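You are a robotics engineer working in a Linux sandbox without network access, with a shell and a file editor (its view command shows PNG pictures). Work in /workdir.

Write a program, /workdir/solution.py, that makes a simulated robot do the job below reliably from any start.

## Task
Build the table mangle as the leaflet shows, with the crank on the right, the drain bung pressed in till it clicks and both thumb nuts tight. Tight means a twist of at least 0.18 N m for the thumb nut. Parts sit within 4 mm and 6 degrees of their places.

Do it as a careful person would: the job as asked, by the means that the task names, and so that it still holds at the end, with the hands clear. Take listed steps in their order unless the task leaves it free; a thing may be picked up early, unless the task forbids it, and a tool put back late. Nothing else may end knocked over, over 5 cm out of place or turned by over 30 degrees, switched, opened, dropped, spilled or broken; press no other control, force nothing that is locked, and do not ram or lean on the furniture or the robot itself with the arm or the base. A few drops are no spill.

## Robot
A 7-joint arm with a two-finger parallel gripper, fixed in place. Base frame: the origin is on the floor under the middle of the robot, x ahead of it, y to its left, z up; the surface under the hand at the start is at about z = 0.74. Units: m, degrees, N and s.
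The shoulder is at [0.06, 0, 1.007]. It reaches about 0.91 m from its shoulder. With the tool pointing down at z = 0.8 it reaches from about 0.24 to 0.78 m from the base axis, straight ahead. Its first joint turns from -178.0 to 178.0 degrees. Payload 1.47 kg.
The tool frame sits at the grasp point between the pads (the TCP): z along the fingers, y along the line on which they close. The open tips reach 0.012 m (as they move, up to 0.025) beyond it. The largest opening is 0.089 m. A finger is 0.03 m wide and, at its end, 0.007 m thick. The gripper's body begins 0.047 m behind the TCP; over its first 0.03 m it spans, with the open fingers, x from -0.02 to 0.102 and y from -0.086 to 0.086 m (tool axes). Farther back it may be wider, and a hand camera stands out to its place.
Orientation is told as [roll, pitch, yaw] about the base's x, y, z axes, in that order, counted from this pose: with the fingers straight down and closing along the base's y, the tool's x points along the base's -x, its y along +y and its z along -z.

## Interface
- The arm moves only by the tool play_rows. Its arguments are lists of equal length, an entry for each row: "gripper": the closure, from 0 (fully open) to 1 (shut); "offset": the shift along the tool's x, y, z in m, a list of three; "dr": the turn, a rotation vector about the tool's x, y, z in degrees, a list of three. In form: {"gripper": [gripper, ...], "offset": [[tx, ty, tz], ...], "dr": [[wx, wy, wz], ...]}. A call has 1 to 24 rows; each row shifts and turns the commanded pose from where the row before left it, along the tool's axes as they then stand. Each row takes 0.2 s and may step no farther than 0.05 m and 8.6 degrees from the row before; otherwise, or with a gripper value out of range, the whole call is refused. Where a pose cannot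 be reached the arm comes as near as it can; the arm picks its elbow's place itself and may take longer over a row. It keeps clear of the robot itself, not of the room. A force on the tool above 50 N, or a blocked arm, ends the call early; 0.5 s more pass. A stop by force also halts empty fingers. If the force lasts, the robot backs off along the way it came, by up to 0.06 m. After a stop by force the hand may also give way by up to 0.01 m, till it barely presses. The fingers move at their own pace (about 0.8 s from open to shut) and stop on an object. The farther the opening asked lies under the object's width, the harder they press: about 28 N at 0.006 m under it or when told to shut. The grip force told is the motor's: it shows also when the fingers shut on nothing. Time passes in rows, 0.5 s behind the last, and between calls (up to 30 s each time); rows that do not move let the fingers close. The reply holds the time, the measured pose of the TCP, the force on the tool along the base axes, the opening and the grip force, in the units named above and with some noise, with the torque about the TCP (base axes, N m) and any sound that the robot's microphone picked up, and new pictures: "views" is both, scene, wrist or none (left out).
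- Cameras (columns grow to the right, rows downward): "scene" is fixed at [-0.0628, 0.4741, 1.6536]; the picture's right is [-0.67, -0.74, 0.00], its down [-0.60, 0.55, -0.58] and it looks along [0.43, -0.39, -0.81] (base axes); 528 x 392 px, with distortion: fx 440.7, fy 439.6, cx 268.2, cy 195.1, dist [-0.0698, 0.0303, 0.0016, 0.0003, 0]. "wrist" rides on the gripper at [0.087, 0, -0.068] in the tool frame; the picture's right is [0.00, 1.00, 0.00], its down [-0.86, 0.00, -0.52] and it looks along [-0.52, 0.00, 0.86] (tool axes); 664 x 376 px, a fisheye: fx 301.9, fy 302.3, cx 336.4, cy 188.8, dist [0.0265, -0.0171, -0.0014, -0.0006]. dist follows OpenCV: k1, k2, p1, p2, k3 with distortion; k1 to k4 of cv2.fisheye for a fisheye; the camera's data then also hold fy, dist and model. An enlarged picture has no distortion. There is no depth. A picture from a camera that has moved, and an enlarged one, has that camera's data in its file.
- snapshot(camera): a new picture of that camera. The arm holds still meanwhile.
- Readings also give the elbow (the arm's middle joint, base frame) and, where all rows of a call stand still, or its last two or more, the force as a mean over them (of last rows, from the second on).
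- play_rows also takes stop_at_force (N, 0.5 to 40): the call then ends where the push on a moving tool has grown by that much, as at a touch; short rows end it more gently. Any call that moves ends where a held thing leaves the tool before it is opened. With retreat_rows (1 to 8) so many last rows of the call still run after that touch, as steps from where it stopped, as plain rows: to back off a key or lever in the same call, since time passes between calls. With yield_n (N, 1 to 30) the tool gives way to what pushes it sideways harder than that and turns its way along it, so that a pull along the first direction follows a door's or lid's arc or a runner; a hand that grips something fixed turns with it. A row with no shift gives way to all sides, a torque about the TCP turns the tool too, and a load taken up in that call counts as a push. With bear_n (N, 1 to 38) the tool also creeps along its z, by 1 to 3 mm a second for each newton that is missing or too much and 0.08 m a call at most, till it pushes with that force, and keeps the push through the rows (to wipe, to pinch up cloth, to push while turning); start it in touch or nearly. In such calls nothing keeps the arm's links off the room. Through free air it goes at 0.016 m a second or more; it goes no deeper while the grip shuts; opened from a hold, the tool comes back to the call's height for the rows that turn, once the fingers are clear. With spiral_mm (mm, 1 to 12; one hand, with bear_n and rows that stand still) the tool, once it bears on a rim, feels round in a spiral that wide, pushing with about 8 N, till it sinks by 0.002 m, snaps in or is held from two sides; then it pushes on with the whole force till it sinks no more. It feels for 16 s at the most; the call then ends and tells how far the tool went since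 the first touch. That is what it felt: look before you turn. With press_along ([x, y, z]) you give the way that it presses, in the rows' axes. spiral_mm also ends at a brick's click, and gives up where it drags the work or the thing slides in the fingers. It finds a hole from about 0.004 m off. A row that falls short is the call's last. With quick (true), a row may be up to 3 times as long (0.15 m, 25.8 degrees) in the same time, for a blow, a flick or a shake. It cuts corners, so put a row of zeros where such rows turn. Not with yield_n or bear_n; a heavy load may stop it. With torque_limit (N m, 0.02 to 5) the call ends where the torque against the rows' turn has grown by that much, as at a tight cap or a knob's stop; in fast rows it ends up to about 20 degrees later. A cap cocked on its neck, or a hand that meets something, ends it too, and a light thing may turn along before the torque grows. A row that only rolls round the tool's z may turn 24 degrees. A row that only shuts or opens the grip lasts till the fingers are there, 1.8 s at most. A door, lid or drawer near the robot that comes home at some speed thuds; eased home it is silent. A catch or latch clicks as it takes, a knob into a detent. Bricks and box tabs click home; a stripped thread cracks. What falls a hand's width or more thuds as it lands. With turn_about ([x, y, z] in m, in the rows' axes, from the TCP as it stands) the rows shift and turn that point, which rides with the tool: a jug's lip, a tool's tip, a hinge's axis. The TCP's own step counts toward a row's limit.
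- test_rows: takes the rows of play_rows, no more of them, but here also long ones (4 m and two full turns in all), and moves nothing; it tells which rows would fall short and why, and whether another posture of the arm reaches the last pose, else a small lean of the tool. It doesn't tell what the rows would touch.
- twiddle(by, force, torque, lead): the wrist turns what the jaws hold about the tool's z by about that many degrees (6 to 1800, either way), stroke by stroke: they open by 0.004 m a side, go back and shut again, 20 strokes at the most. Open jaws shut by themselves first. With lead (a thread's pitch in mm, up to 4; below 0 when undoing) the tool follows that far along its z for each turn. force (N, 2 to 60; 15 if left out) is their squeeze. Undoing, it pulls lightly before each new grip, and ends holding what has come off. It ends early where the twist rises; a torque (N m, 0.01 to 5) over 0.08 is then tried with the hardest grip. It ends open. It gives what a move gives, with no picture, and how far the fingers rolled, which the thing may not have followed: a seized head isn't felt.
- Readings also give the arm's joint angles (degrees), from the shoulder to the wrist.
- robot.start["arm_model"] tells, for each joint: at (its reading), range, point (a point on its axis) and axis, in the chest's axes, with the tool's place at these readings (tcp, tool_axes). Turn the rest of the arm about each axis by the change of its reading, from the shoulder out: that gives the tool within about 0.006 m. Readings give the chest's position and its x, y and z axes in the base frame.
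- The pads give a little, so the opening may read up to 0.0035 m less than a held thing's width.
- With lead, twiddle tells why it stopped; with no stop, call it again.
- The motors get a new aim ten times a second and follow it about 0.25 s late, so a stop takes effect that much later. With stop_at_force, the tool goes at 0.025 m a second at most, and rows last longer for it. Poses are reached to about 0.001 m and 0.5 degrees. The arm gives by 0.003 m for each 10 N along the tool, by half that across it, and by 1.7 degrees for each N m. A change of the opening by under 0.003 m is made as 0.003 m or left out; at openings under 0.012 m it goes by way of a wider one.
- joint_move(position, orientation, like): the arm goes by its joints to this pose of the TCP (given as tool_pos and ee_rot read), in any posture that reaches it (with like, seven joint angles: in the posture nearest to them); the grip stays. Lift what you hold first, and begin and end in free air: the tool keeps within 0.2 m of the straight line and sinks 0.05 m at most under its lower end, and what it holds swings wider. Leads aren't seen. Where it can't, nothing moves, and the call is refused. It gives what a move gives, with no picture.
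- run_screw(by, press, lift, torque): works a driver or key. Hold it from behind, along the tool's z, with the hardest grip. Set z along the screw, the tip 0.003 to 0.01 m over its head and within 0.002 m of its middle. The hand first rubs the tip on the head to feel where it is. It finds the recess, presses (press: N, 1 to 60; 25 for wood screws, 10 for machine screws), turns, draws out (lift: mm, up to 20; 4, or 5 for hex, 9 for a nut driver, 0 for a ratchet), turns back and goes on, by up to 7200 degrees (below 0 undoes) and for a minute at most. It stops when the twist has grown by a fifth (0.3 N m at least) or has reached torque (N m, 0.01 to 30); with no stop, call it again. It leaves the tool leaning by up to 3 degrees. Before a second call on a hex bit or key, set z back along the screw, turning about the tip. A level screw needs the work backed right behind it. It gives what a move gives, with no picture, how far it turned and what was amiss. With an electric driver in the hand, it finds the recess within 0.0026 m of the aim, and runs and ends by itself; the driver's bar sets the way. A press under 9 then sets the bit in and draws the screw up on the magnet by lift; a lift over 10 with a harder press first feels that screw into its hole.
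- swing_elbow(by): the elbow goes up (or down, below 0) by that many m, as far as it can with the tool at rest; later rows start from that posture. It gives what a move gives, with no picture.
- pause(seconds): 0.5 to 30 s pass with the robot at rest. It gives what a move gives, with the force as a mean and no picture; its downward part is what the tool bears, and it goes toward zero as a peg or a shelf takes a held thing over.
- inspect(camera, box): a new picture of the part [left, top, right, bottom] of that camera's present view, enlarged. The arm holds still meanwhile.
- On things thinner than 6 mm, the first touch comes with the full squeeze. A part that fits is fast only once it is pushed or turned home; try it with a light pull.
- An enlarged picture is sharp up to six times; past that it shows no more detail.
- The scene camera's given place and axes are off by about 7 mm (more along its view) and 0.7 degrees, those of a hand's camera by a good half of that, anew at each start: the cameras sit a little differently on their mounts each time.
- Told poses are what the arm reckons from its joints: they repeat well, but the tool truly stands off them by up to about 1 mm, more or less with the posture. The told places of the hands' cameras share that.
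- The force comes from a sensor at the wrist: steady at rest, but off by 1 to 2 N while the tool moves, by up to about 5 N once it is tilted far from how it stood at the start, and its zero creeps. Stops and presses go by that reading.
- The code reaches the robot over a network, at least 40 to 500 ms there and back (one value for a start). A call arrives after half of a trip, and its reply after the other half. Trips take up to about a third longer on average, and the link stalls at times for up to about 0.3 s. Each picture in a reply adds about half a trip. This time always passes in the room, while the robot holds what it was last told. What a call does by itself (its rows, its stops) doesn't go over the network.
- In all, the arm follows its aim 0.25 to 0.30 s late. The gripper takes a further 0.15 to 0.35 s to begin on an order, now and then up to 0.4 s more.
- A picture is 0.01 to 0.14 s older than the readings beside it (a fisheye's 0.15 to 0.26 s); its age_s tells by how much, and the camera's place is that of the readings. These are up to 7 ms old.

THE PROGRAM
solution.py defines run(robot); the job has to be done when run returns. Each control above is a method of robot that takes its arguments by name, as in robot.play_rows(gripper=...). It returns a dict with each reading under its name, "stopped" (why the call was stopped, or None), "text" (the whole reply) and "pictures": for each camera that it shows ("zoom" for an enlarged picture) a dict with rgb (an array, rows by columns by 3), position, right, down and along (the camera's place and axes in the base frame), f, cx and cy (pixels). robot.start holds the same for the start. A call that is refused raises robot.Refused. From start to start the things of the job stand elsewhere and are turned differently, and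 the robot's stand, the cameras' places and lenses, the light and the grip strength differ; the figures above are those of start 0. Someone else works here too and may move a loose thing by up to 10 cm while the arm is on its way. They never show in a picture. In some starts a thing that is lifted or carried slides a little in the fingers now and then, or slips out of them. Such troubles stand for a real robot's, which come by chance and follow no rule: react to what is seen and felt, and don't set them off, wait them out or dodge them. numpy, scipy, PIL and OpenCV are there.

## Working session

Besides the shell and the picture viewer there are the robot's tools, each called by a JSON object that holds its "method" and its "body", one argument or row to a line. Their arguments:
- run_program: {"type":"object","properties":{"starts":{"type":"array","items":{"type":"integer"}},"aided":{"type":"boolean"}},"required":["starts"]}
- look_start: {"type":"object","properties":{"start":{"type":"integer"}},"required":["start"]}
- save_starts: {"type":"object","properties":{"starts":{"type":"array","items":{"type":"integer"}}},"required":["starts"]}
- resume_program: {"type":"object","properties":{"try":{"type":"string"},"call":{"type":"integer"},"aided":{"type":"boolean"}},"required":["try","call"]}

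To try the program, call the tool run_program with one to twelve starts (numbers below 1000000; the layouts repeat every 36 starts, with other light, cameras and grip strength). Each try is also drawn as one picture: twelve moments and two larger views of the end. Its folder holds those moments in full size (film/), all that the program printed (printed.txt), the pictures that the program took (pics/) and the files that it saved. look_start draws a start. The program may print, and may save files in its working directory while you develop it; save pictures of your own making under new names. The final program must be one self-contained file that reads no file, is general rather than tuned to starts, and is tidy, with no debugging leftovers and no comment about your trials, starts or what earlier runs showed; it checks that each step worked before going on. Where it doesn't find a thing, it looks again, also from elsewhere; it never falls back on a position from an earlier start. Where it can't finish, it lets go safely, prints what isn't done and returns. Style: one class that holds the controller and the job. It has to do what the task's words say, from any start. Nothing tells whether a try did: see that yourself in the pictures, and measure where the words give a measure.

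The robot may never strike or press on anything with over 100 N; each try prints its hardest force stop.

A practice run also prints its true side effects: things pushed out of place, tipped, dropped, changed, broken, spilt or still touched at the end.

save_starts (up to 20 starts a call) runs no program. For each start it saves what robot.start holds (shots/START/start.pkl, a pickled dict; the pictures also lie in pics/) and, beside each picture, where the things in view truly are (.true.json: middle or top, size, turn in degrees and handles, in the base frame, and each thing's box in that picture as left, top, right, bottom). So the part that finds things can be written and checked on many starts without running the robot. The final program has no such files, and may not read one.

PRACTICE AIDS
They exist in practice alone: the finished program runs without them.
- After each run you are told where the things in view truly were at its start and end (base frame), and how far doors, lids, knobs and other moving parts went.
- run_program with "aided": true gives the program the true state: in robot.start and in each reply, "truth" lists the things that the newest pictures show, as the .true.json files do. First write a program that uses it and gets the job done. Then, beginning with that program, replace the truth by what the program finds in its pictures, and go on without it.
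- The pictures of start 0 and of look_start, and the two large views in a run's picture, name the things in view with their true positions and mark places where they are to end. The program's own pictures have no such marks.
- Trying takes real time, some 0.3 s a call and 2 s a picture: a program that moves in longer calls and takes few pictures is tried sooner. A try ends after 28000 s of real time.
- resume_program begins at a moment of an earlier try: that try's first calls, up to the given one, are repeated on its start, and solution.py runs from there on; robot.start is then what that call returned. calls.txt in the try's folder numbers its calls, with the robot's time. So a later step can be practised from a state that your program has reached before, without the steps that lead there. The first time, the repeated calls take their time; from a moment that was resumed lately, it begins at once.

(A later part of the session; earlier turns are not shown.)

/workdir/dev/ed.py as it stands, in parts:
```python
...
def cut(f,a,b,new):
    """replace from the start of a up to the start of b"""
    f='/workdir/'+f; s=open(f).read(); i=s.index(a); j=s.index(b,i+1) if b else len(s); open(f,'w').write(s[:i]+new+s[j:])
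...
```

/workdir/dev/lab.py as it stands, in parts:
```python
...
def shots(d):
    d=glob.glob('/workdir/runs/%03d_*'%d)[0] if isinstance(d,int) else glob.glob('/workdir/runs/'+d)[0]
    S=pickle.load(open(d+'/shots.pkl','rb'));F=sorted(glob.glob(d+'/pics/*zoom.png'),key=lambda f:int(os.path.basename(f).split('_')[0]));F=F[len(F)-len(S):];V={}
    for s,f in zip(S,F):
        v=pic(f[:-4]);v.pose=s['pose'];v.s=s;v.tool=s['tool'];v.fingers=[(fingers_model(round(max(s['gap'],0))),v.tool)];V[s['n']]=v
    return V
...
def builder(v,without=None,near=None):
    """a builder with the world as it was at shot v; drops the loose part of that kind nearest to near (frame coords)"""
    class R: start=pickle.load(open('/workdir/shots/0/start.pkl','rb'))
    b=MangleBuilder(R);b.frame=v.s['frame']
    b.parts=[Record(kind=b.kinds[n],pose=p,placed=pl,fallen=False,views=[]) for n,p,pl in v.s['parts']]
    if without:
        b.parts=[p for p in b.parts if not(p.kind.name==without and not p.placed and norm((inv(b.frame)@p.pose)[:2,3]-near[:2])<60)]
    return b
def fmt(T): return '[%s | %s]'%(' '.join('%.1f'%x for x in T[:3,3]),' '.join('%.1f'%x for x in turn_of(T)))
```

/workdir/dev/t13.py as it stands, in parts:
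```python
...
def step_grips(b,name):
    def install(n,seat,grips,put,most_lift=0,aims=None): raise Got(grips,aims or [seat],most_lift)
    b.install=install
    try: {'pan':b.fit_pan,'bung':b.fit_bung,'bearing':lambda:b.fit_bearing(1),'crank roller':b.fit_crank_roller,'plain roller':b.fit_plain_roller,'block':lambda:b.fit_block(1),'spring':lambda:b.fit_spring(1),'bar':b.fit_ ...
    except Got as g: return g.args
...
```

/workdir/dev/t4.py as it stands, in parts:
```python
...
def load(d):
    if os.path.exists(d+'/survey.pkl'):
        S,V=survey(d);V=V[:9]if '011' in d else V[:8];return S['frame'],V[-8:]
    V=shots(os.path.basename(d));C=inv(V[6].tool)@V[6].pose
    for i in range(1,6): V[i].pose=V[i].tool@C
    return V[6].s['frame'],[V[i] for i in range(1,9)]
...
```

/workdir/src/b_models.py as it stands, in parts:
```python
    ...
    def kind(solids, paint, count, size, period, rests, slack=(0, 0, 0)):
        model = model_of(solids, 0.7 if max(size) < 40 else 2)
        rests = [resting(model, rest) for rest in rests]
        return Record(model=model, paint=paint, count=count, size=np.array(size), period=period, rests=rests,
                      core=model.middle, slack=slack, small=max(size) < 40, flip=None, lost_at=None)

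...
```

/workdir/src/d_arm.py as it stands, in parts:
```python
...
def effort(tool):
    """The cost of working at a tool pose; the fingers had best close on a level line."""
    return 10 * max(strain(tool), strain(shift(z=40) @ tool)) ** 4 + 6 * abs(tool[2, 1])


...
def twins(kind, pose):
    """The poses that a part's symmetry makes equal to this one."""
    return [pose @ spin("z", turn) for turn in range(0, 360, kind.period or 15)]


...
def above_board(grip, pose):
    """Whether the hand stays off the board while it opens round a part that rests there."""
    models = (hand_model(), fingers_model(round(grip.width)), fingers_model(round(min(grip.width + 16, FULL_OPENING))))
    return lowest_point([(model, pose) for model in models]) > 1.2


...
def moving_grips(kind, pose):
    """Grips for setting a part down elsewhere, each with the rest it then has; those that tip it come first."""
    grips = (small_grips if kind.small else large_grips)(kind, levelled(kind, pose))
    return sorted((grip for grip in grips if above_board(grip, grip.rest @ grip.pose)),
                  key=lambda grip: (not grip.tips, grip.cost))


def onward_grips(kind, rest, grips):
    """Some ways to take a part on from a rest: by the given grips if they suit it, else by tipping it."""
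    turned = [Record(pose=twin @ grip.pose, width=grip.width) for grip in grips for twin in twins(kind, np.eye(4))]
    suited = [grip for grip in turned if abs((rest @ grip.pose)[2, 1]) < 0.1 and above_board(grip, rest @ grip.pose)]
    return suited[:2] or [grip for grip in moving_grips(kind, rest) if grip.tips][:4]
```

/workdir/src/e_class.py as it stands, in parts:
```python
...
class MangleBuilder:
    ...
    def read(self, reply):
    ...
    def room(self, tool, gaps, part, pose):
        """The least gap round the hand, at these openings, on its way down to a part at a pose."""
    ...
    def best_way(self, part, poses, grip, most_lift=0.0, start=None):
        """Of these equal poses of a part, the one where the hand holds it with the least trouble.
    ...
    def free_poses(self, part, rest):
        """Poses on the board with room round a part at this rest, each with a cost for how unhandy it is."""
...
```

```bash
cd /workdir; cat src/f_job.py src/z_run.py; cat src/h_log.py 2>/dev/null || cat dev/h_log.py; cat dev/build.sh; cat dev/t13.py; cat dev/sum.sh
```

```text
    # ------------------------------------------------------------ the leaflet's steps

    def fit_plainly(self, name, seat, grips, entry, slack=1.5, most_lift=0.0, guided=None, rise=40):
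        """Installs a part that goes straight down onto its seat; from the height guided on, it cannot stray."""
        def put(plan):
            self.insert(plan, entry, slack if guided is None else guided - plan.lift)
            self.release(plan, rise)
        return self.install(name, seat, grips, put, most_lift)

    def fit_pan(self):
        """The pan comes in from behind, over the guard's sockets and between the posts."""
        def slide_in(plan):
            self.insert(plan, 28, margin=4)
            self.release(plan, 40)

        grips = [grip_of((x * ahead, 0, 6 + abs(lean) / 4), heading, lean, 86, 1.4, abs(x + 26) / 5)
                 for (heading, ahead), x, lean in product(((0, 1), (180, -1)), (-26, -32), (0, -10, 10))]
        self.install("pan", shift(z=13.3), grips, slide_in)

    def fit_bung(self):
        """The bung topples easily, so a steeply leaning hand takes it as it lies and sets it in."""
        pan = next(part for part in self.parts if part.kind.name == "pan")
        seat = inv(self.frame) @ pan.pose @ shift(*DRAIN, -0.5)
        bung = self.fit_plainly("bung", seat, [grip_of((7, 0, 13.5), 0, 33, 17, 2.5)], 4, 2.5, 3, rise=25)
        self.press_bung(bung)
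        if not self.check_seat(bung.kind, seat) or "snap" not in self.heard:
            raise RuntimeError("the bung has not clicked home")

    def press_bung(self, bung):
        """Presses the bung straight home with the flat of the shut finger tips."""
        pushes = []
        for x, y in product((-11, -8, 8, 11), (0, -2.5, 2.5)):
            push = grip_of((x, y, 26), 0, 0, 0, 0, abs(x) / 5 + abs(y) / 5)
            way = self.best_way(bung, [bung.pose @ spin("z", turn) for turn in range(0, 360, 5)], push)
            if way.cost < np.inf:
                pushes.append((way.cost + push.cost, way.pose @ push.pose))
        if not pushes:
            raise RuntimeError("the hand has no room to press the bung")
        goal = min(pushes, key=lambda push: push[0])[1]
        self.set_opening(0)
        self.travel(shift(z=12) @ goal)
        self.settle(shift(z=7) @ goal, 0.6)
        if self.sink(9, pace=2) < 7:
            for force in (15, 25, 32, 38):
                if "snap" not in self.heard:
                    self.bear(force, 10)
        self.play(shift(z=45) @ self.aim, pace=8)

    def fit_bearing(self, side):
        """The hand has no room far down the posts, so the bearing slides the last of the way."""
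        grips = [grip_of((0, y, 16), 90, lean, 25, play, abs(y) / 8 + 4 - play)
                 for y, lean, play in product((0, -6, 6), (0, -10, 10, -20, 20), (4, 2.5))]
        self.fit_plainly("bearing", shift(side * POST_X, 0, 50), grips, POST_TOP - 50,
                         most_lift=64, guided=95, rise=100)

    def fit_roller(self, name, height, rolls):
        """Sets a roller into the slots; the hand may take it from any of these angles round its axis."""
        def lower(plan):
            self.insert(plan, POST_TOP + 15 - height, 2.5)
            self.release(plan, 60)

        grips = []
        for roll, (heading, ahead), x, z, lean in product(rolls, ((0, 1), (180, -1)), (-26, 0), (-18, -10),
                                                          range(-20, 21, 10)):
            grips.append(grip_of((x * ahead, 0, z), heading, lean, 44, 5, abs(x + 26) / 10 + (z + 18) / 2))
            grips[-1].pose = spin("x", -roll) @ grips[-1].pose
        seats = [shift(z=height) @ spin("x", roll) for roll in rolls]
        return self.install(name, seats[0], grips, lower, aims=seats)

    def fit_crank_roller(self):
        for part in [part for part in self.parts if part.kind.small and not part.placed]:
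            if clearance([(part.kind.model, part.pose)], [(self.crank_room, self.frame)], 1) < 1:
                self.move_aside(part)
        roller = self.fit_roller("crank roller", 69, range(-20, 340, 20))
        for _ in range(3):
            angle = self.crank_angle(roller)
            if abs(angle) < 4 or abs(angle) > 115:
                return
            self.lower_crank(angle)

    def crank_angle(self, roller):
        """Looks how far the handle stands from hanging straight down; toward the back is positive."""
        view = self.look(apply(self.frame, [150, 0, 50]), -85, 20, 260, 90)
        blockers, guesses = self.things(roller), []
        for angle in range(-180, 180, 15):
            pose = self.frame @ shift(z=69) @ spin("x", angle - 90)
            guesses.append(search(self.crank, pose, [view], (2, 0, 0, 9, 0, 0), blockers, self.frame @ shift(z=69),
                                  rounds=3))
        roller.pose = max(guesses, key=lambda guess: guess[1])[0]
        handle = (inv(self.frame) @ roller.pose)[:3, 1]
        return np.degrees(np.arctan2(handle[1], -handle[2]))

    def lower_crank(self, angle):
        """Eases the handle down with the shut fingers till it hangs as in the leaflet."""
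        side = np.sign(angle)
        hand = spin("y", 12) @ hand_at(90) @ shift(z=-tip_reach(0))
        way = [self.frame @ shift(162, side * (21 + CRANK_RADIUS * np.sin(turn)), 62 - CRANK_RADIUS * np.cos(turn)) @ hand
               for turn in np.radians(np.linspace(abs(angle) + 20, 0, 7))]
        self.set_opening(0)
        self.travel(shift(z=20) @ way[0])
        self.play(*way, pace=5, stop_at_force=8)
        self.move(shift(*15 * side * self.frame[:3, 1]) @ self.aim, pace=8)
        self.rise(70)

    def fit_plain_roller(self):
        self.fit_roller("plain roller", 113, (0, -25, 25))

    def fit_block(self, side):
        grips = [grip_of((0, y, 14), 90, lean, 25, play, abs(y) / 4 + 4 - play)
                 for y, lean, play in product((0, -6, 6), (0, -10, 10, -20, 20), (4, 2.5))]
        self.fit_plainly("block", shift(side * POST_X, 0, 124), grips, POST_TOP - 124, most_lift=4, guided=20, rise=60)

    def fit_spring(self, side):
        grips = [grip_of((x, 0, 16.5), 0, lean, 15.6, 3, abs(x) / 4) for x, lean in product((0, -5, 5), (0, -8, 8))]
        self.fit_plainly("spring", shift(side * POST_X, 0, 148), grips, POST_TOP - 148, most_lift=7.7)

    def fit_bar(self):
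        grips = [grip_of((x, 0, z + abs(lean) / 4), 0, lean, 56, 4, abs(x) / 5 + (z + 5) / 2)
                 for x, z, lean in product((0, 15, -15, 30, -30), (-5, 2), range(-40, 41, 10))]
        self.fit_plainly("bar", shift(z=POST_TOP), grips, STUD_TOP - POST_TOP)

    def fit_nut(self, side):
        def screw_on(plan):
            self.insert(plan, STUD_TOP - 190, 2)
            self.held = None
            plan.part.pose, plan.part.placed = self.frame @ seat, True
            self.tighten()
            self.rise(40)

        seat = shift(side * POST_X, side * STUD_Y, POST_TOP + 12)
        grips = [grip_of((0, 0, 4), 0, 0, 29.5, play, 4 - play) for play in (4, 2.5)]
        self.install("nut", seat, grips, screw_on, aims=[shift(z=7) @ seat])

    def tighten(self):
        """Turns the nut between the fingers till it is tight."""
        for _ in range(3):
            self.read(self.robot.twiddle(by=1800, force=15, torque=NUT_TWIST, lead=1.0))
            self.aim, self.opening = self.tool, self.gap
            if "torque asked for" in str(self.reply["stopped"]):
                return
        raise RuntimeError("the nut does not tighten")

    def fit_guard(self):
        """The bar is in an upright hand's way, so the guard enters leaning back and slides home."""
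        def slip_in(plan):
            def tool_at(x, y, z, lean, drawn=0):
                guard = shift(x, SLOT_Y + y, z) @ spin("x", -lean) @ shift(z=drawn) @ inv(behind) @ plan.seat
                return self.frame @ guard @ inv(plan.part.in_hand)

            self.bring(tool_at(0, 22, 56, 15))
            for x, y in SECOND_TRIES:
                self.move(tool_at(0, 2, 53, 15), pace=10, still=3)
                self.line_up()
                self.settle(tool_at(x, y, 44, 14), 0.35)
                self.play(tool_at(x, y - 0.7, 33, 11.5), pace=2, stop_at_force=5)
                self.move(self.aim, still=2)
                self.line_up()
                ends = apply(inv(self.frame) @ self.tool @ plan.part.in_hand, [(-85, 0, 0), (85, 0, 0)])
                if ends[:, 2].max() < 36:
                    break
            else:
                raise RuntimeError("the guard does not go in")
            self.held = None
            self.set_opening(12)
            plan.part.pose, plan.part.placed = self.frame @ seat, True
            drawn = 50 - apply(inv(plan.part.in_hand), [0, 0, tip_reach(self.gap)])[2]
            self.play(tool_at(x, y - 1, 33, 14, drawn), tool_at(x, y - 18, 35.5, 22, drawn),
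                      pace=3, still=3, stop_at_force=5)
            self.move(tool_at(x, y + 5, 80, 22, drawn), pace=10)

        seat, behind = shift(0, SLOT_Y, 13), shift(0, SLOT_Y + 27, 48) @ spin("x", -12)
        grips = [grip_of((x, 0, 35), 0, lean, 5, 3.5, abs(x) / 10) for x, lean in product((0, 25, -25), range(-20, 21, 10))]
        self.install("guard", seat, grips, slip_in, aims=[behind])

    def steps(self):
        return [("the drip pan", self.fit_pan, ()),
                ("the drain bung", self.fit_bung, ()),
                ("the left bearing", self.fit_bearing, (-1,)),
                ("the right bearing", self.fit_bearing, (1,)),
                ("the crank roller", self.fit_crank_roller, ()),
                ("the plain roller", self.fit_plain_roller, ()),
                ("the left pressure block", self.fit_block, (-1,)),
                ("the right pressure block", self.fit_block, (1,)),
                ("the left spring", self.fit_spring, (-1,)),
                ("the right spring", self.fit_spring, (1,)),
                ("the top bar", self.fit_bar, ()),
                ("the left thumb nut", self.fit_nut, (-1,)),
                ("the right thumb nut", self.fit_nut, (1,)),
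                ("the splash guard", self.fit_guard, ())]

    def persist(self, step, arguments):
        """Does a step, and after trouble puts things in order and does it again."""
        for attempt in range(TRIES):
            try:
                if attempt:
                    self.clear_hand()
                return step(*arguments)
            except (RuntimeError, self.robot.Refused) as trouble:
                print(f"Trouble: {trouble}.")
        raise RuntimeError("a step went wrong too often")

    def withdraw(self):
        """Leaves the hand empty and high over the table."""
        try:
            self.clear_hand()
        except (RuntimeError, self.robot.Refused) as trouble:
            print(f"Trouble while withdrawing: {trouble}.")

    def build(self):
        steps = self.steps()
        try:
            self.survey()
            while steps:
                self.persist(*steps[0][1:])
                del steps[0]
            print("The mangle is built.")
        except (RuntimeError, self.robot.Refused) as trouble:
            print(f"Stopped: {trouble}. Not done: {', '.join(name for name, _, _ in steps)}.")
        self.withdraw()


def run(robot):
    cv2.setNumThreads(1)
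    MangleBuilder(robot).build()

import pickle, time, traceback, sys
def fmt(T): return '[%s | %s]'%(' '.join('%.1f'%x for x in T[:3,3]),' '.join('%.1f'%x for x in turn_of(T)))
class Dev(MangleBuilder):
    top=0; npic=0; t_pick=0; path=0; slid=None
    def log(self,*a): print('%5.0f'%self.reply['time'],*a,file=self.out,flush=True)
    def F(self,T): return fmt(inv(self.frame)@T)
    def read(self,reply):
        p=getattr(self,'tool',None); super().read(reply)
        if p is not None:
            if getattr(self,'held',None): self.top=max(self.top,lowest_point([(self.held.kind.model,self.tool@self.held.in_hand)])-749)
            self.path+=norm((p-self.tool)[:3,3])
            extra=[l for l in reply['text'].split('\n') if l.split(':')[0] not in ('time','tool_pos','ee_rot','ft_force','torque','finger_gap','grip_force','joint angles','elbow','chest position','chest axes','mean force',"joints allow a turn about the tool's z of",'stops so far','hardest press of base, trunk or arm so far') and 'as much as was asked' not in l]
            if extra: self.log('   ROBOT',' / '.join(extra)[:200],self.frame is not None and self.F(self.tool),reply['joint angles'])
    def picture(self,point,radius):
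        v=super().picture(point,radius); self.npic+=1; v.n=self.npic
        self.shots.append(dict(n=self.npic,pose=v.pose,tool=self.tool,gap=self.gap,frame=self.frame,held=self.held and (self.held.kind.name,self.held.in_hand),parts=[(p.kind.name,p.pose,p.placed) for p in self.parts if p is not self.held]))
        return v
    def check_load(self):
        if self.held and self.gap<self.held.width-4: self.log('  SLIP',self.held.kind.name,'after %.1f s, %.0f mm'%(self.reply['time']-self.t_pick,self.path),self.F(self.tool@self.held.in_hand),'call',self.robot.n)
        super().check_load()
    def play(self,*a,**k):
        r=super().play(*a,**k)
        if 'bear_n' in k: self.log('   bear',k['bear_n'],self.force,self.F(self.tool),self.reply['joint angles'])
        return r
    def sink(self,depth,*a,**k):
        r=super().sink(depth,*a,**k); self.log('   sink %.1f left %.1f'%(depth,r),'F',self.force,self.held and self.F(self.tool@self.held.in_hand) or ''); return r
    def settle(self,goal,*a):
        t=self.reply['time'];super().settle(goal,*a)
        if norm(goal[:2,3]-self.tool[:2,3])>0.8: self.log('   settle',(goal[:3,3]-self.tool[:3,3]).round(1),round(self.reply['time']-t))
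    def plan(self,*a,**k):
        t=time.time();p=super().plan(*a,**k)
        self.log('  plan',p and ('cost %.1f lift %.1f take %s grip %s'%(p.cost,p.lift,self.F(p.take),fmt(p.grip.pose))),'%.1fs'%(time.time()-t)); return p
    def plan_move(self,part,grips):
        t=time.time();p=super().plan_move(part,grips); self.log('  move aside',self.F(p.take),'->',self.F(p.put),'grip',fmt(p.grip.pose),'%.1fs'%(time.time()-t)); return p
    def sight(self,*a,**k):
        f=super().sight(*a,**k); self.last=f; return f
    def rise(self,*h):
        if self.held and self.picking: self.t_pick=self.reply['time']; self.path=0; self.top=0; self.picking=False
        super().rise(*h)
    picking=False
    def pick(self,plan):
        self.picking=True; self.doom=None
        super().pick(plan); self.log('  picked pic',self.npic,'merit %.2f firm %.2f'%(self.last.merit,self.last.firm),'moved',fmt(inv(plan.take)@plan.part.pose),'gap %.1f'%self.gap,'F',self.force,'grip',self.reply['grip_force'])
        name=plan.part.kind.name
        if self.fresh and hasattr(plan,'seat') and self.rng.random()<DROPS.get(name,DROPS.get('*',0)):
            self.doom=self.rng.uniform(*DOOM or (40,{'bung':200,'guard':400,'crank roller':850}.get(name,650))); self.fresh=False
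    def set_opening(self,o):
        if self.opening<o and self.t_pick: self.log('   carried %.1f s %.0f mm top %.0f'%(self.reply['time']-self.t_pick,self.path,self.top)); self.t_pick=0
        super().set_opening(o)
    def check_hold(self,view):
        h=self.held.in_hand;f=super().check_hold(view);m=shift(*self.held.kind.model.middle)
        d=inv(self.tool)@f.pose
        self.log('   hold',self.held.kind.name,'pic',view.n,'%.2f'%f.support,f.count,((d@m)[:3,3]-(h@m)[:3,3]).round(1),turn_of(d@inv(h)).round(1),'alt %.2f/%.2f'%(self.slid[1].support,self.slid[0].support),((inv(self.tool)@self.slid[0].pose@m)[:3,3]-(h@m)[:3,3]).round(1),turn_of(inv(self.tool)@self.slid[0].pose@inv(h)).round(0)); return f
    def check_frame(self,view,*a):
        F=self.frame;f=super().check_frame(view,*a); self.log('   frame %.2f'%f.support,f.count,fmt(inv(F)@f.pose)); return f
    def tell_ends(self,part):
        super().tell_ends(part); self.log('  ends pic',self.npic,self.F(part.pose))
    def forget(self,part):
        if part and not part.placed: self.log('  FORGET',part.kind.name,self.F(part.pose),'pic',self.npic,'merit %.2f firm %.2f'%(self.last.merit,self.last.firm))
        super().forget(part)
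    def sight_seat(self,kind,seat):
        f=super().sight_seat(kind,seat)
        self.log('  seat',kind.name,'pic',self.npic,'merit %.2f sup %.2f n %d off %.1f'%(f.merit,f.support,f.count,f.off),self.F(f.pose))
        if self.quick: f.merit=1; f.off=0; f.pose=self.frame@shift(z=7)@seat
        self.quick=False
        return f
    quick=False
    def tighten(self):
        if QUICK: self.set_opening(43); self.quick=True; return
        super().tighten(); self.log('  tight',self.F(self.tool),self.reply['text'][-300:].replace('\n',' / '))
    def crank_angle(self,r):
        a=super().crank_angle(r); self.log('  crank %.1f'%a,'pic',self.npic); return a
    def match(self,kind,spot,turn,views,fallen):
        f=super().match(kind,spot,turn,views,fallen)
        if fallen and f.merit>0.3: self.log('    match',kind.name,'%.2f sup %.2f n %d'%(f.merit,f.support,f.count),self.F(f.pose),'pics',[v.n for v in views])
        return f
    doom=None
    def move(self,*poses,**k):
        if self.held and self.doom is not None:
            d=self.path; last=self.aim
            for i,p in enumerate(poses):
                d+=norm((p-last)[:3,3]); last=p
                if d>self.doom:
                    self.doom=None; o=self.opening; self.play(*poses[:max(i-1,0)] or [self.aim],pace=k.get('pace',45))
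                    self.opening=min(self.gap+6,88.8); self.play(*poses[max(i-1,0):i+2],pace=k.get('pace',45)); self.play(still=1); self.log('  FORCED')
                    self.set_opening(max(o-6,0)); self.check_load(); return self.move(*poses[i+1:] or poses[-1:],**k)
        super().move(*poses,**k)
    def take_stock(self,views,kinds,*a,**k):
        t=time.time();n=len(self.parts);super().take_stock(views,kinds,*a,**k)
        self.log('  stock',a,k,[p.kind.name+self.F(p.pose) for p in self.parts[n:]] if n else len(self.parts),'missing',[k.name for k in kinds if self.missing(k)],'%.1fs'%(time.time()-t))
    def survey(self):
        if RESUME:
            S=pickle.load(open('/workdir/runs/%s/state_%d.pkl'%RESUME,'rb')); self.robot.n=S.pop('n')
            self.parts=[Record(**dict(p,kind=self.kinds[p['kind']])) for p in S.pop('parts')]; self.__dict__.update(S)
            self.stands=[(self.kinds[n].model,p) for n,p in S['stands']]
            if not self.rails: self.rails=[(model_of(rail_solids(),2),shift(*(g.pose-self.frame)[:2,3])@self.frame) for g in self.loose(self.kinds['guard'])]
        else: super().survey(); self.log('frame',fmt(self.frame),'camera',fmt(self.camera))
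    def steps(self): return super().steps()[RESUME[1] if RESUME else 0:LAST]
    def persist(self,step,args):
        i=[s[1:] for s in MangleBuilder.steps(self)].index((step,args))
        names={id(k.model):n for n,k in self.kinds.items()}
        pickle.dump(dict(n=self.robot.n,parts=[dict(p.__dict__,kind=p.kind.name,views=[]) for p in self.parts],stands=[(names[id(m)],p) for m,p in self.stands],**{k:getattr(self,k) for k in ('frame','wide','camera','opening','aim','heard','rails')}),open('state_%d.pkl'%i,'wb'))
        self.log('==',i,step.__name__,args,'call',self.robot.n,'real %.0f'%(time.time()-self.t0))
        self.fresh=True
        super().persist(step,args)
class Counted:
    def __init__(self,robot): self.r=robot; self.n=0; self.start=robot.start; self.Refused=robot.Refused
    def __getattr__(self,name):
        def call(**k):
            self.n+=1; return getattr(self.r,name)(**k)
        return call
def run(robot):
    import builtins,resource; cv2.setNumThreads(1)
    robot=Counted(robot)
    if RESUME: robot.start=dict(robot.start,pictures=pickle.load(open('/workdir/shots/0/start.pkl','rb'))['pictures'])
    b=Dev(robot); b.shots=[]; b.t0=time.time(); b.rng=np.random.default_rng(); b.out=open('log.txt','w'); import os; b.log(os.getcwd())
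    def say(*a,**k):
        if k: return builtins.print(*a,**k)
        b.log('SAY',*a,'pic',b.npic,'call',robot.n)
        if not str(a[0]).startswith('Trouble'): builtins.print(*a)
    globals()['print']=say
    try: b.build()
    except Exception: traceback.print_exc(file=sys.stdout); traceback.print_exc(file=b.out)
    pickle.dump(b.shots,open('shots.pkl','wb')); b.log('mem',resource.getrusage(resource.RUSAGE_SELF).ru_maxrss//1024,'cpu %.0f'%time.process_time()); b.out.close()
RESUME=None; LAST=99; QUICK=False; DROPS={}; DOOM=None
#!/bin/bash
# usage: build.sh harness.py  (no argument: the final program)
cd /workdir; cat src/[a-y]_*.py > dev/core.py
if [ -n "$1" ]; then cat dev/core.py dev/$1 > solution.py; else cat dev/core.py src/z_run.py > solution.py; fi
python3 -m py_compile solution.py && python3 -m pyflakes solution.py 2>/dev/null | head; wc -l solution.py
# offline: plan_move in recorded situations: RUN PIC KIND
exec(open('/workdir/dev/lab.py').read())
class Got(Exception): pass
def step_grips(b,name):
    def install(n,seat,grips,put,most_lift=0,aims=None): raise Got(grips,aims or [seat],most_lift)
    b.install=install
    try: {'pan':b.fit_pan,'bung':b.fit_bung,'bearing':lambda:b.fit_bearing(1),'crank roller':b.fit_crank_roller,'plain roller':b.fit_plain_roller,'block':lambda:b.fit_block(1),'spring':lambda:b.fit_spring(1),'bar':b.fit_bar,'nut':lambda:b.fit_nut(1),'guard':b.fit_guard}[name]()
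    except Got as g: return g.args
for run,n,name in eval(sys.argv[1]):
    b=builder(shots(run)[n]);S=pickle.load(open(glob.glob('/workdir/runs/'+run)[0]+'/state_0.pkl','rb'));b.rails=S['rails'];b.stands=[(b.kinds[k].model,p) for k,p in S['stands'] if k!='pan']
    p=[p for p in b.parts if p.kind.name==name and not p.placed][0];grips,seats,ml=step_grips(b,name);print(run,name,fmt(inv(b.frame)@p.pose))
    for _ in range(4):
        t=time.time();pl=b.plan([p],seats,grips,ml)
        if pl: print('   plan %.1f'%pl.cost);break
        try: m=b.plan_move(p,grips)
        except RuntimeError as e: print('   ',e,time.time()-t);break
        print('   take',fmt(inv(b.frame)@p.pose@m.grip.pose),'w %.0f'%m.grip.width,'put',fmt(inv(b.frame)@m.put),'%.1f %.0fs'%(m.grip.cost,time.time()-t));p.pose=m.put
#!/bin/bash
# usage: sum.sh NNN : troubles of a batch
cd /workdir; for d in runs/$1*; do echo "--- $d $(tail -1 $d/log.txt)"; grep 'SAY\|SLIP\|leant\|aside\|Error\|ROBOT [^h]' $d/log.txt | grep -v "slipped out\|ROBOT stopped: the push\|ROBOT touch" | cut -c1-${2:-150} | head -${3:-14}; done
```

```bash
cd /workdir; cat dev/lab.py | head -80; cat dev/ed.py; cat > dev/t14.py <<'EOF'
exec(open('/workdir/dev/t13.py').read().split('for run,n,name')[0])
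run,n,name=eval(sys.argv[1])
b=builder(shots(run)[n]);S=pickle.load(open(glob.glob('/workdir/runs/'+run)[0]+'/state_0.pkl','rb'));b.rails=S['rails'];b.stands=[(b.kinds[k].model,p) for k,p in S['stands'] if k!='pan']
p=[p for p in b.parts if p.kind.name==name and not p.placed][0];grips,seats,ml=step_grips(b,name);print(run,name,fmt(inv(b.frame)@p.pose))
for q in b.parts: print('   ',q.kind.name,q.placed,fmt(inv(b.frame)@q.pose))
for tips,group in groupby(moving_grips(p.kind,p.pose),key=lambda g:g.tips):
    group=list(group);ways=[(g.cost+b.best_way(p,[p.pose],g).cost,g) for g in group];ok=sorted([w for w in ways if w[0]<np.inf],key=lambda w:w[0])
    print(tips,len(group),len(ok))
    for c,g in ok[:4]:
        on=onward_grips(p.kind,g.rest,grips);fp=b.free_poses(p,g.rest)
        print('  %.1f'%c,fmt(g.rest@g.pose),'rest',fmt(g.rest),len(on),len(fp),[fmt(g.rest@o.pose) for o in on])
        puts=sorted([(cost+effort(put@g.pose)+effort(put@o.pose),put,o) for cost,put in fp for o in on or [g]],key=lambda x:x[0])
        for cost,put,o in puts[:3]: print('      %.1f'%cost,fmt(inv(b.frame)@put),[b.room(put@e.pose,(e.width,e.width+14),p,put) for e in (o,g)])
EOF
dev/build.sh; python3 dev/t14.py "('031_start25',133,'nut')"
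```

```text
import sys,time,pickle,json,glob,os
exec(''.join(open(f).read() for f in sorted(glob.glob('/workdir/src/[a-y]_*.py'))))
cv2.setNumThreads(1)
def pic(p):
    d=json.load(open(p+'.json'));d['rgb']=cv2.imread(p+'.png')[...,::-1].copy();v=view_of(d);v.told=v.pose;v.rgb=d['rgb'];return v
def survey(d):
    S=pickle.load(open(d+'/survey.pkl','rb'));V=[pic(f[:-4]) for f in sorted(glob.glob(d+'/pics/*zoom.png'))]
    if len(V)>len(S['views']): del V[11]
    for v,s in zip(V,S['views']):
        v.pose=v.told@S['mount'];v.tool=s['tool'];v.gap=s.get('gap',88.8);v.fingers=[(fingers_model(round(max(v.gap,0))),v.tool)]
    return S,V
def draw(v,items,blockers=(),im=None,col=(0,255,0),gamma=1):
    if im is None: im=(255*(v.rgb[...,::-1]/255)**gamma).astype(np.uint8).copy()
    for m,T in items:
        P,_,_=outline(v,m,T,blockers,3000)
        for u in project(v,P): cv2.circle(im,tuple(int(round(a*16)) for a in u),10,col,-1,cv2.LINE_AA,4)
    return im
def sheet(ims,cols=3,size=None,path='/tmp/a.png',flip=False):
    if size: ims=[cv2.resize(i,(size,size),interpolation=cv2.INTER_AREA) for i in ims]
    if flip: ims=[i[::-1,::-1] for i in ims]
    while len(ims)%cols: ims.append(np.zeros_like(ims[0]))
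    cv2.imwrite(path,np.vstack([np.hstack(ims[i:i+cols]) for i in range(0,len(ims),cols)]))
NAMES={'drip pan':'pan','crank roller':'crank roller','plain roller':'plain roller','bronze bearing':'bearing','pressure block':'block','pressure spring':'spring','top bar':'bar','splash guard':'guard','thumb nut':'nut','drain bung':'bung'}
def truth(n):
    t={(x['name'],tuple(x['centre'])):x for c in ('scene','wrist') for x in json.load(open(f'/workdir/shots/{n%36}/pics/000_{c}.true.json'))['things']}
    return [dict(x,name=NAMES[x['name']],c=np.array(x['centre'])*1000) for x in t.values() if x['name'] in NAMES]
def runs(): return [(int(d.split('start')[1]),d) for d in sorted(glob.glob('/workdir/runs/01[01]_*'))]
def shots(d):
    d=glob.glob('/workdir/runs/%03d_*'%d)[0] if isinstance(d,int) else glob.glob('/workdir/runs/'+d)[0]
    S=pickle.load(open(d+'/shots.pkl','rb'));F=sorted(glob.glob(d+'/pics/*zoom.png'),key=lambda f:int(os.path.basename(f).split('_')[0]));F=F[len(F)-len(S):];V={}
    for s,f in zip(S,F):
        v=pic(f[:-4]);v.pose=s['pose'];v.s=s;v.tool=s['tool'];v.fingers=[(fingers_model(round(max(s['gap'],0))),v.tool)];V[s['n']]=v
    return V
_K={}
def K():
    if not _K: _K.update(kit()); _K['frame']=model_of(frame_solids(),2)
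    return _K
def over(v,gamma=0.8,lines=True):
    s=v.s;k=K();items=[(k['frame'],s['frame'])]+[(k[n].model,p) for n,p,_ in s['parts']]
    held=[(k[s['held'][0]].model,s['tool']@s['held'][1])] if s['held'] else []
    im=draw(v,[],gamma=gamma)
    if lines:
        for i,it in enumerate(items+held): im=draw(v,[it],[o for j,o in enumerate(items+held) if j!=i],im,(0,255,0) if i<len(items) else (0,255,255))
    cv2.putText(im,str(s['n']),(5,22),0,0.8,(255,0,255),2);return im
def builder(v,without=None,near=None):
    """a builder with the world as it was at shot v; drops the loose part of that kind nearest to near (frame coords)"""
    class R: start=pickle.load(open('/workdir/shots/0/start.pkl','rb'))
    b=MangleBuilder(R);b.frame=v.s['frame']
    b.parts=[Record(kind=b.kinds[n],pose=p,placed=pl,fallen=False,views=[]) for n,p,pl in v.s['parts']]
    if without:
        b.parts=[p for p in b.parts if not(p.kind.name==without and not p.placed and norm((inv(b.frame)@p.pose)[:2,3]-near[:2])<60)]
    return b
def fmt(T): return '[%s | %s]'%(' '.join('%.1f'%x for x in T[:3,3]),' '.join('%.1f'%x for x in turn_of(T)))
def sub(f,a,b,n=1):
    f='/workdir/'+f; s=open(f).read(); assert s.count(a)>=1,(f,a); open(f,'w').write(s.replace(a,b) if n==0 else s.replace(a,b,n))
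def cut(f,a,b,new):
    """replace from the start of a up to the start of b"""
    f='/workdir/'+f; s=open(f).read(); i=s.index(a); j=s.index(b,i+1) if b else len(s); open(f,'w').write(s[:i]+new+s[j:])
A,B,C,D,E,F,H='src/a_geometry.py','src/b_models.py','src/c_vision.py','src/d_arm.py','src/e_class.py','src/f_job.py','dev/h_log.py'
1827 solution.py
031_start25 nut [43.2 85.8 16.4 | -19.9 -178.9 -0.0]
    guard False [269.0 160.8 0.8 | 5.7 0.7 0.1]
    pan True [0.7 -0.2 13.5 | 0.0 -0.1 0.2]
    bung True [55.8 -28.0 13.1 | 0.0 -0.1 0.2]
    bearing True [-105.0 -0.0 50.0 | 0.0 0.0 -0.0]
    bearing True [105.0 -0.0 50.0 | 0.0 0.0 -0.0]
    crank roller True [-2.5 -0.0 69.0 | -92.6 0.0 -0.0]
    plain roller True [0.0 -0.0 113.0 | 0.0 0.0 -0.0]
    block True [-105.0 -0.0 124.0 | 0.0 0.0 -0.0]
    block True [105.0 -0.0 124.0 | 0.0 0.0 -0.0]
    spring True [-105.0 -0.0 148.0 | 0.0 0.0 -0.0]
    spring True [105.0 -0.0 148.0 | 0.0 0.0 -0.0]
    bar True [0.0 -0.0 171.0 | 0.0 0.0 -0.0]
    nut False [43.2 85.8 16.4 | -19.9 -178.9 -0.0]
    nut True [-105.0 -20.5 183.0 | 0.0 0.0 -0.0]
True 121 0
False 618 12
  3.6 [5.9 -9.3 28.7 | 157.7 -86.7 -0.0] rest [0.0 -0.0 16.2 | -172.9 -50.2 -0.0] 4 540 ['[0.6 -14.1 24.3 | -109.8 105.3 34.6]', '[-0.6 14.1 24.3 | 104.8 109.2 -33.0]', '[6.6 12.5 24.3 | 133.9 81.0 -42.2]', '[-6.6 -12.5 24.3 | -76.8 126.8 24.2]']
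      0.0 [30.0 125.0 16.2 | -124.2 130.3 -0.0] [0, 10]
      0.0 [30.0 125.0 16.2 | -130.3 -124.2 0.0] [0, 10]
      0.0 [30.0 125.0 16.2 | -106.7 -145.0 0.0] [0, 10]
  3.8 [3.2 -5.1 28.7 | 157.7 -86.7 -0.0] rest [0.0 -0.0 16.2 | -172.9 -50.2 -0.0] 4 540 ['[0.6 -14.1 24.3 | -109.8 105.3 34.6]', '[-0.6 14.1 24.3 | 104.8 109.2 -33.0]', '[6.6 12.5 24.3 | 133.9 81.0 -42.2]', '[-6.6 -12.5 24.3 | -76.8 126.8 24.2]']
      0.0 [30.0 125.0 16.2 | -124.2 130.3 -0.0] [0, 10]
      0.0 [30.0 125.0 16.2 | -130.3 -124.2 0.0] [0, 10]
      0.0 [30.0 125.0 16.2 | -106.7 -145.0 0.0] [0, 10]
  4.1 [3.2 -5.1 31.7 | 157.7 -86.7 -0.0] rest [0.0 -0.0 16.2 | -172.9 -50.2 -0.0] 4 540 ['[0.6 -14.1 24.3 | -109.8 105.3 34.6]', '[-0.6 14.1 24.3 | 104.8 109.2 -33.0]', '[6.6 12.5 24.3 | 133.9 81.0 -42.2]', '[-6.6 -12.5 24.3 | -76.8 126.8 24.2]']
      0.0 [30.0 125.0 16.2 | -124.2 130.3 -0.0] [0, 10]
      0.0 [30.0 125.0 16.2 | -130.3 -124.2 0.0] [0, 10]
      0.0 [30.0 125.0 16.2 | -106.7 -145.0 0.0] [0, 10]
  4.2 [9.7 -5.1 28.7 | 174.8 -43.0 -0.0] rest [0.0 -0.0 16.2 | -172.9 -50.2 -0.0] 4 540 ['[0.6 -14.1 24.3 | -109.8 105.3 34.6]', '[-0.6 14.1 24.3 | 104.8 109.2 -33.0]', '[6.6 12.5 24.3 | 133.9 81.0 -42.2]', '[-6.6 -12.5 24.3 | -76.8 126.8 24.2]']
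      0.0 [30.0 125.0 16.2 | -130.3 -124.2 0.0] [0, 10]
      0.0 [30.0 125.0 16.2 | -106.7 -145.0 0.0] [0, np.float64(9.601120591854396)]
      0.0 [30.0 125.0 16.2 | -79.9 -161.3 0.0] [0, np.float64(-7.119704445218758)]
```

```bash
cd /workdir; python3 - <<'EOF'
exec(open('dev/ed.py').read())
cut(D,"def onward_grips",None,'''def onward_grips(kind, rest, grips):
    """Some ways to take a part on from a rest: by the given grips if they suit it, else by tipping it."""
    def suits(grip):
        return abs((rest @ grip.pose)[2, 1]) < 0.1 and above_board(grip, rest @ grip.pose)

    turned = [Record(pose=twin @ grip.pose, width=grip.width) for grip in grips for twin in twins(kind, np.eye(4))]
    return (list(filter(suits, turned))[:2]
            or [grip for grip in moving_grips(kind, rest) if grip.tips and suits(grip)][:4])
''')
EOF
python3 dev/t13.py "[('031_start25',133,'nut')]"; python3 dev/t14.py "('031_start27',56,'block')"; python3 dev/t14.py "('031_start29',112,'guard')"
```

```text
031_start25 nut [43.2 85.8 16.4 | -19.9 -178.9 -0.0]
   take [45.6 96.5 29.0 | -140.6 -112.4 -0.0] w 29 put [30.0 125.0 16.2 | -79.9 -161.3 0.0] 2.3 12s
   take [17.0 130.5 30.3 | 28.6 142.6 -9.0] w 29 put [277.5 91.9 14.5 | -40.0 -80.7 5.7] 7.7 1s
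   take [271.6 98.7 35.3 | 142.7 94.9 -17.5] w 16 put [238.2 -32.9 14.5 | -78.5 -62.8 -78.5] 5.9 2s
   take [244.4 -5.4 30.7 | 120.1 96.0 -37.9] w 29 put [360.0 95.0 0.0 | -0.0 -0.0 -42.7] 7.7 1s
031_start27 block [360.3 15.1 0.5 | 0.0 0.0 0.7]
    bar False [-274.7 120.4 8.5 | -1.6 -0.0 -0.0]
    guard False [270.3 154.7 0.7 | -0.5 -0.1 -0.0]
    block False [360.3 15.1 0.5 | 0.0 0.0 0.7]
    nut False [300.4 84.9 0.5 | 0.0 0.0 -6.3]
    nut False [355.5 105.1 0.5 | 0.0 0.0 3.8]
    spring False [211.2 71.0 -0.4 | 0.0 0.0 6.4]
    spring False [370.5 -24.4 -0.4 | 0.0 0.0 -17.1]
    pan True [0.3 -0.0 13.5 | -0.2 0.0 -0.2]
    bung True [55.2 -28.3 13.1 | -0.2 0.0 -0.2]
    bearing True [-105.0 -0.0 50.0 | 0.0 0.0 -0.0]
    bearing True [105.0 -0.0 50.0 | 0.0 0.0 -0.0]
    crank roller True [-3.2 -0.0 69.0 | -91.7 0.0 0.0]
    plain roller True [0.0 -0.0 113.0 | 0.0 0.0 -0.0]
    block False [359.8 14.5 -0.3 | -0.0 -0.0 -179.9]
False 632 0
031_start29 guard [2.3 60.8 25.6 | 14.9 -0.2 -177.3]
    pan True [1.1 -0.1 13.2 | 0.1 0.0 -0.3]
    bung True [56.0 -28.4 12.6 | 0.1 0.0 -0.3]
    bearing True [-105.0 -0.0 50.0 | 0.0 0.0 0.0]
    bearing True [105.0 -0.0 50.0 | 0.0 0.0 0.0]
    crank roller True [-3.5 0.0 69.0 | -92.6 -0.0 0.0]
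    plain roller True [0.0 -0.0 113.0 | 0.0 0.0 0.0]
    block True [-105.0 0.0 124.0 | 0.0 0.0 0.0]
    block True [105.0 0.0 124.0 | 0.0 0.0 0.0]
    spring True [-105.0 -0.0 148.0 | 0.0 0.0 0.0]
    spring True [105.0 0.0 148.0 | 0.0 0.0 0.0]
    bar True [-0.0 0.0 171.0 | 0.0 0.0 0.0]
    nut True [-105.0 -20.5 183.0 | 0.0 0.0 0.0]
    nut True [105.0 20.5 183.0 | 0.0 0.0 0.0]
    guard False [2.3 60.8 25.6 | 14.9 -0.2 -177.3]
False 240 0
```

```bash
cd /workdir; cp -r src src_ctx8a; dev/build.sh h_log.py
```

```text
1951 solution.py
```

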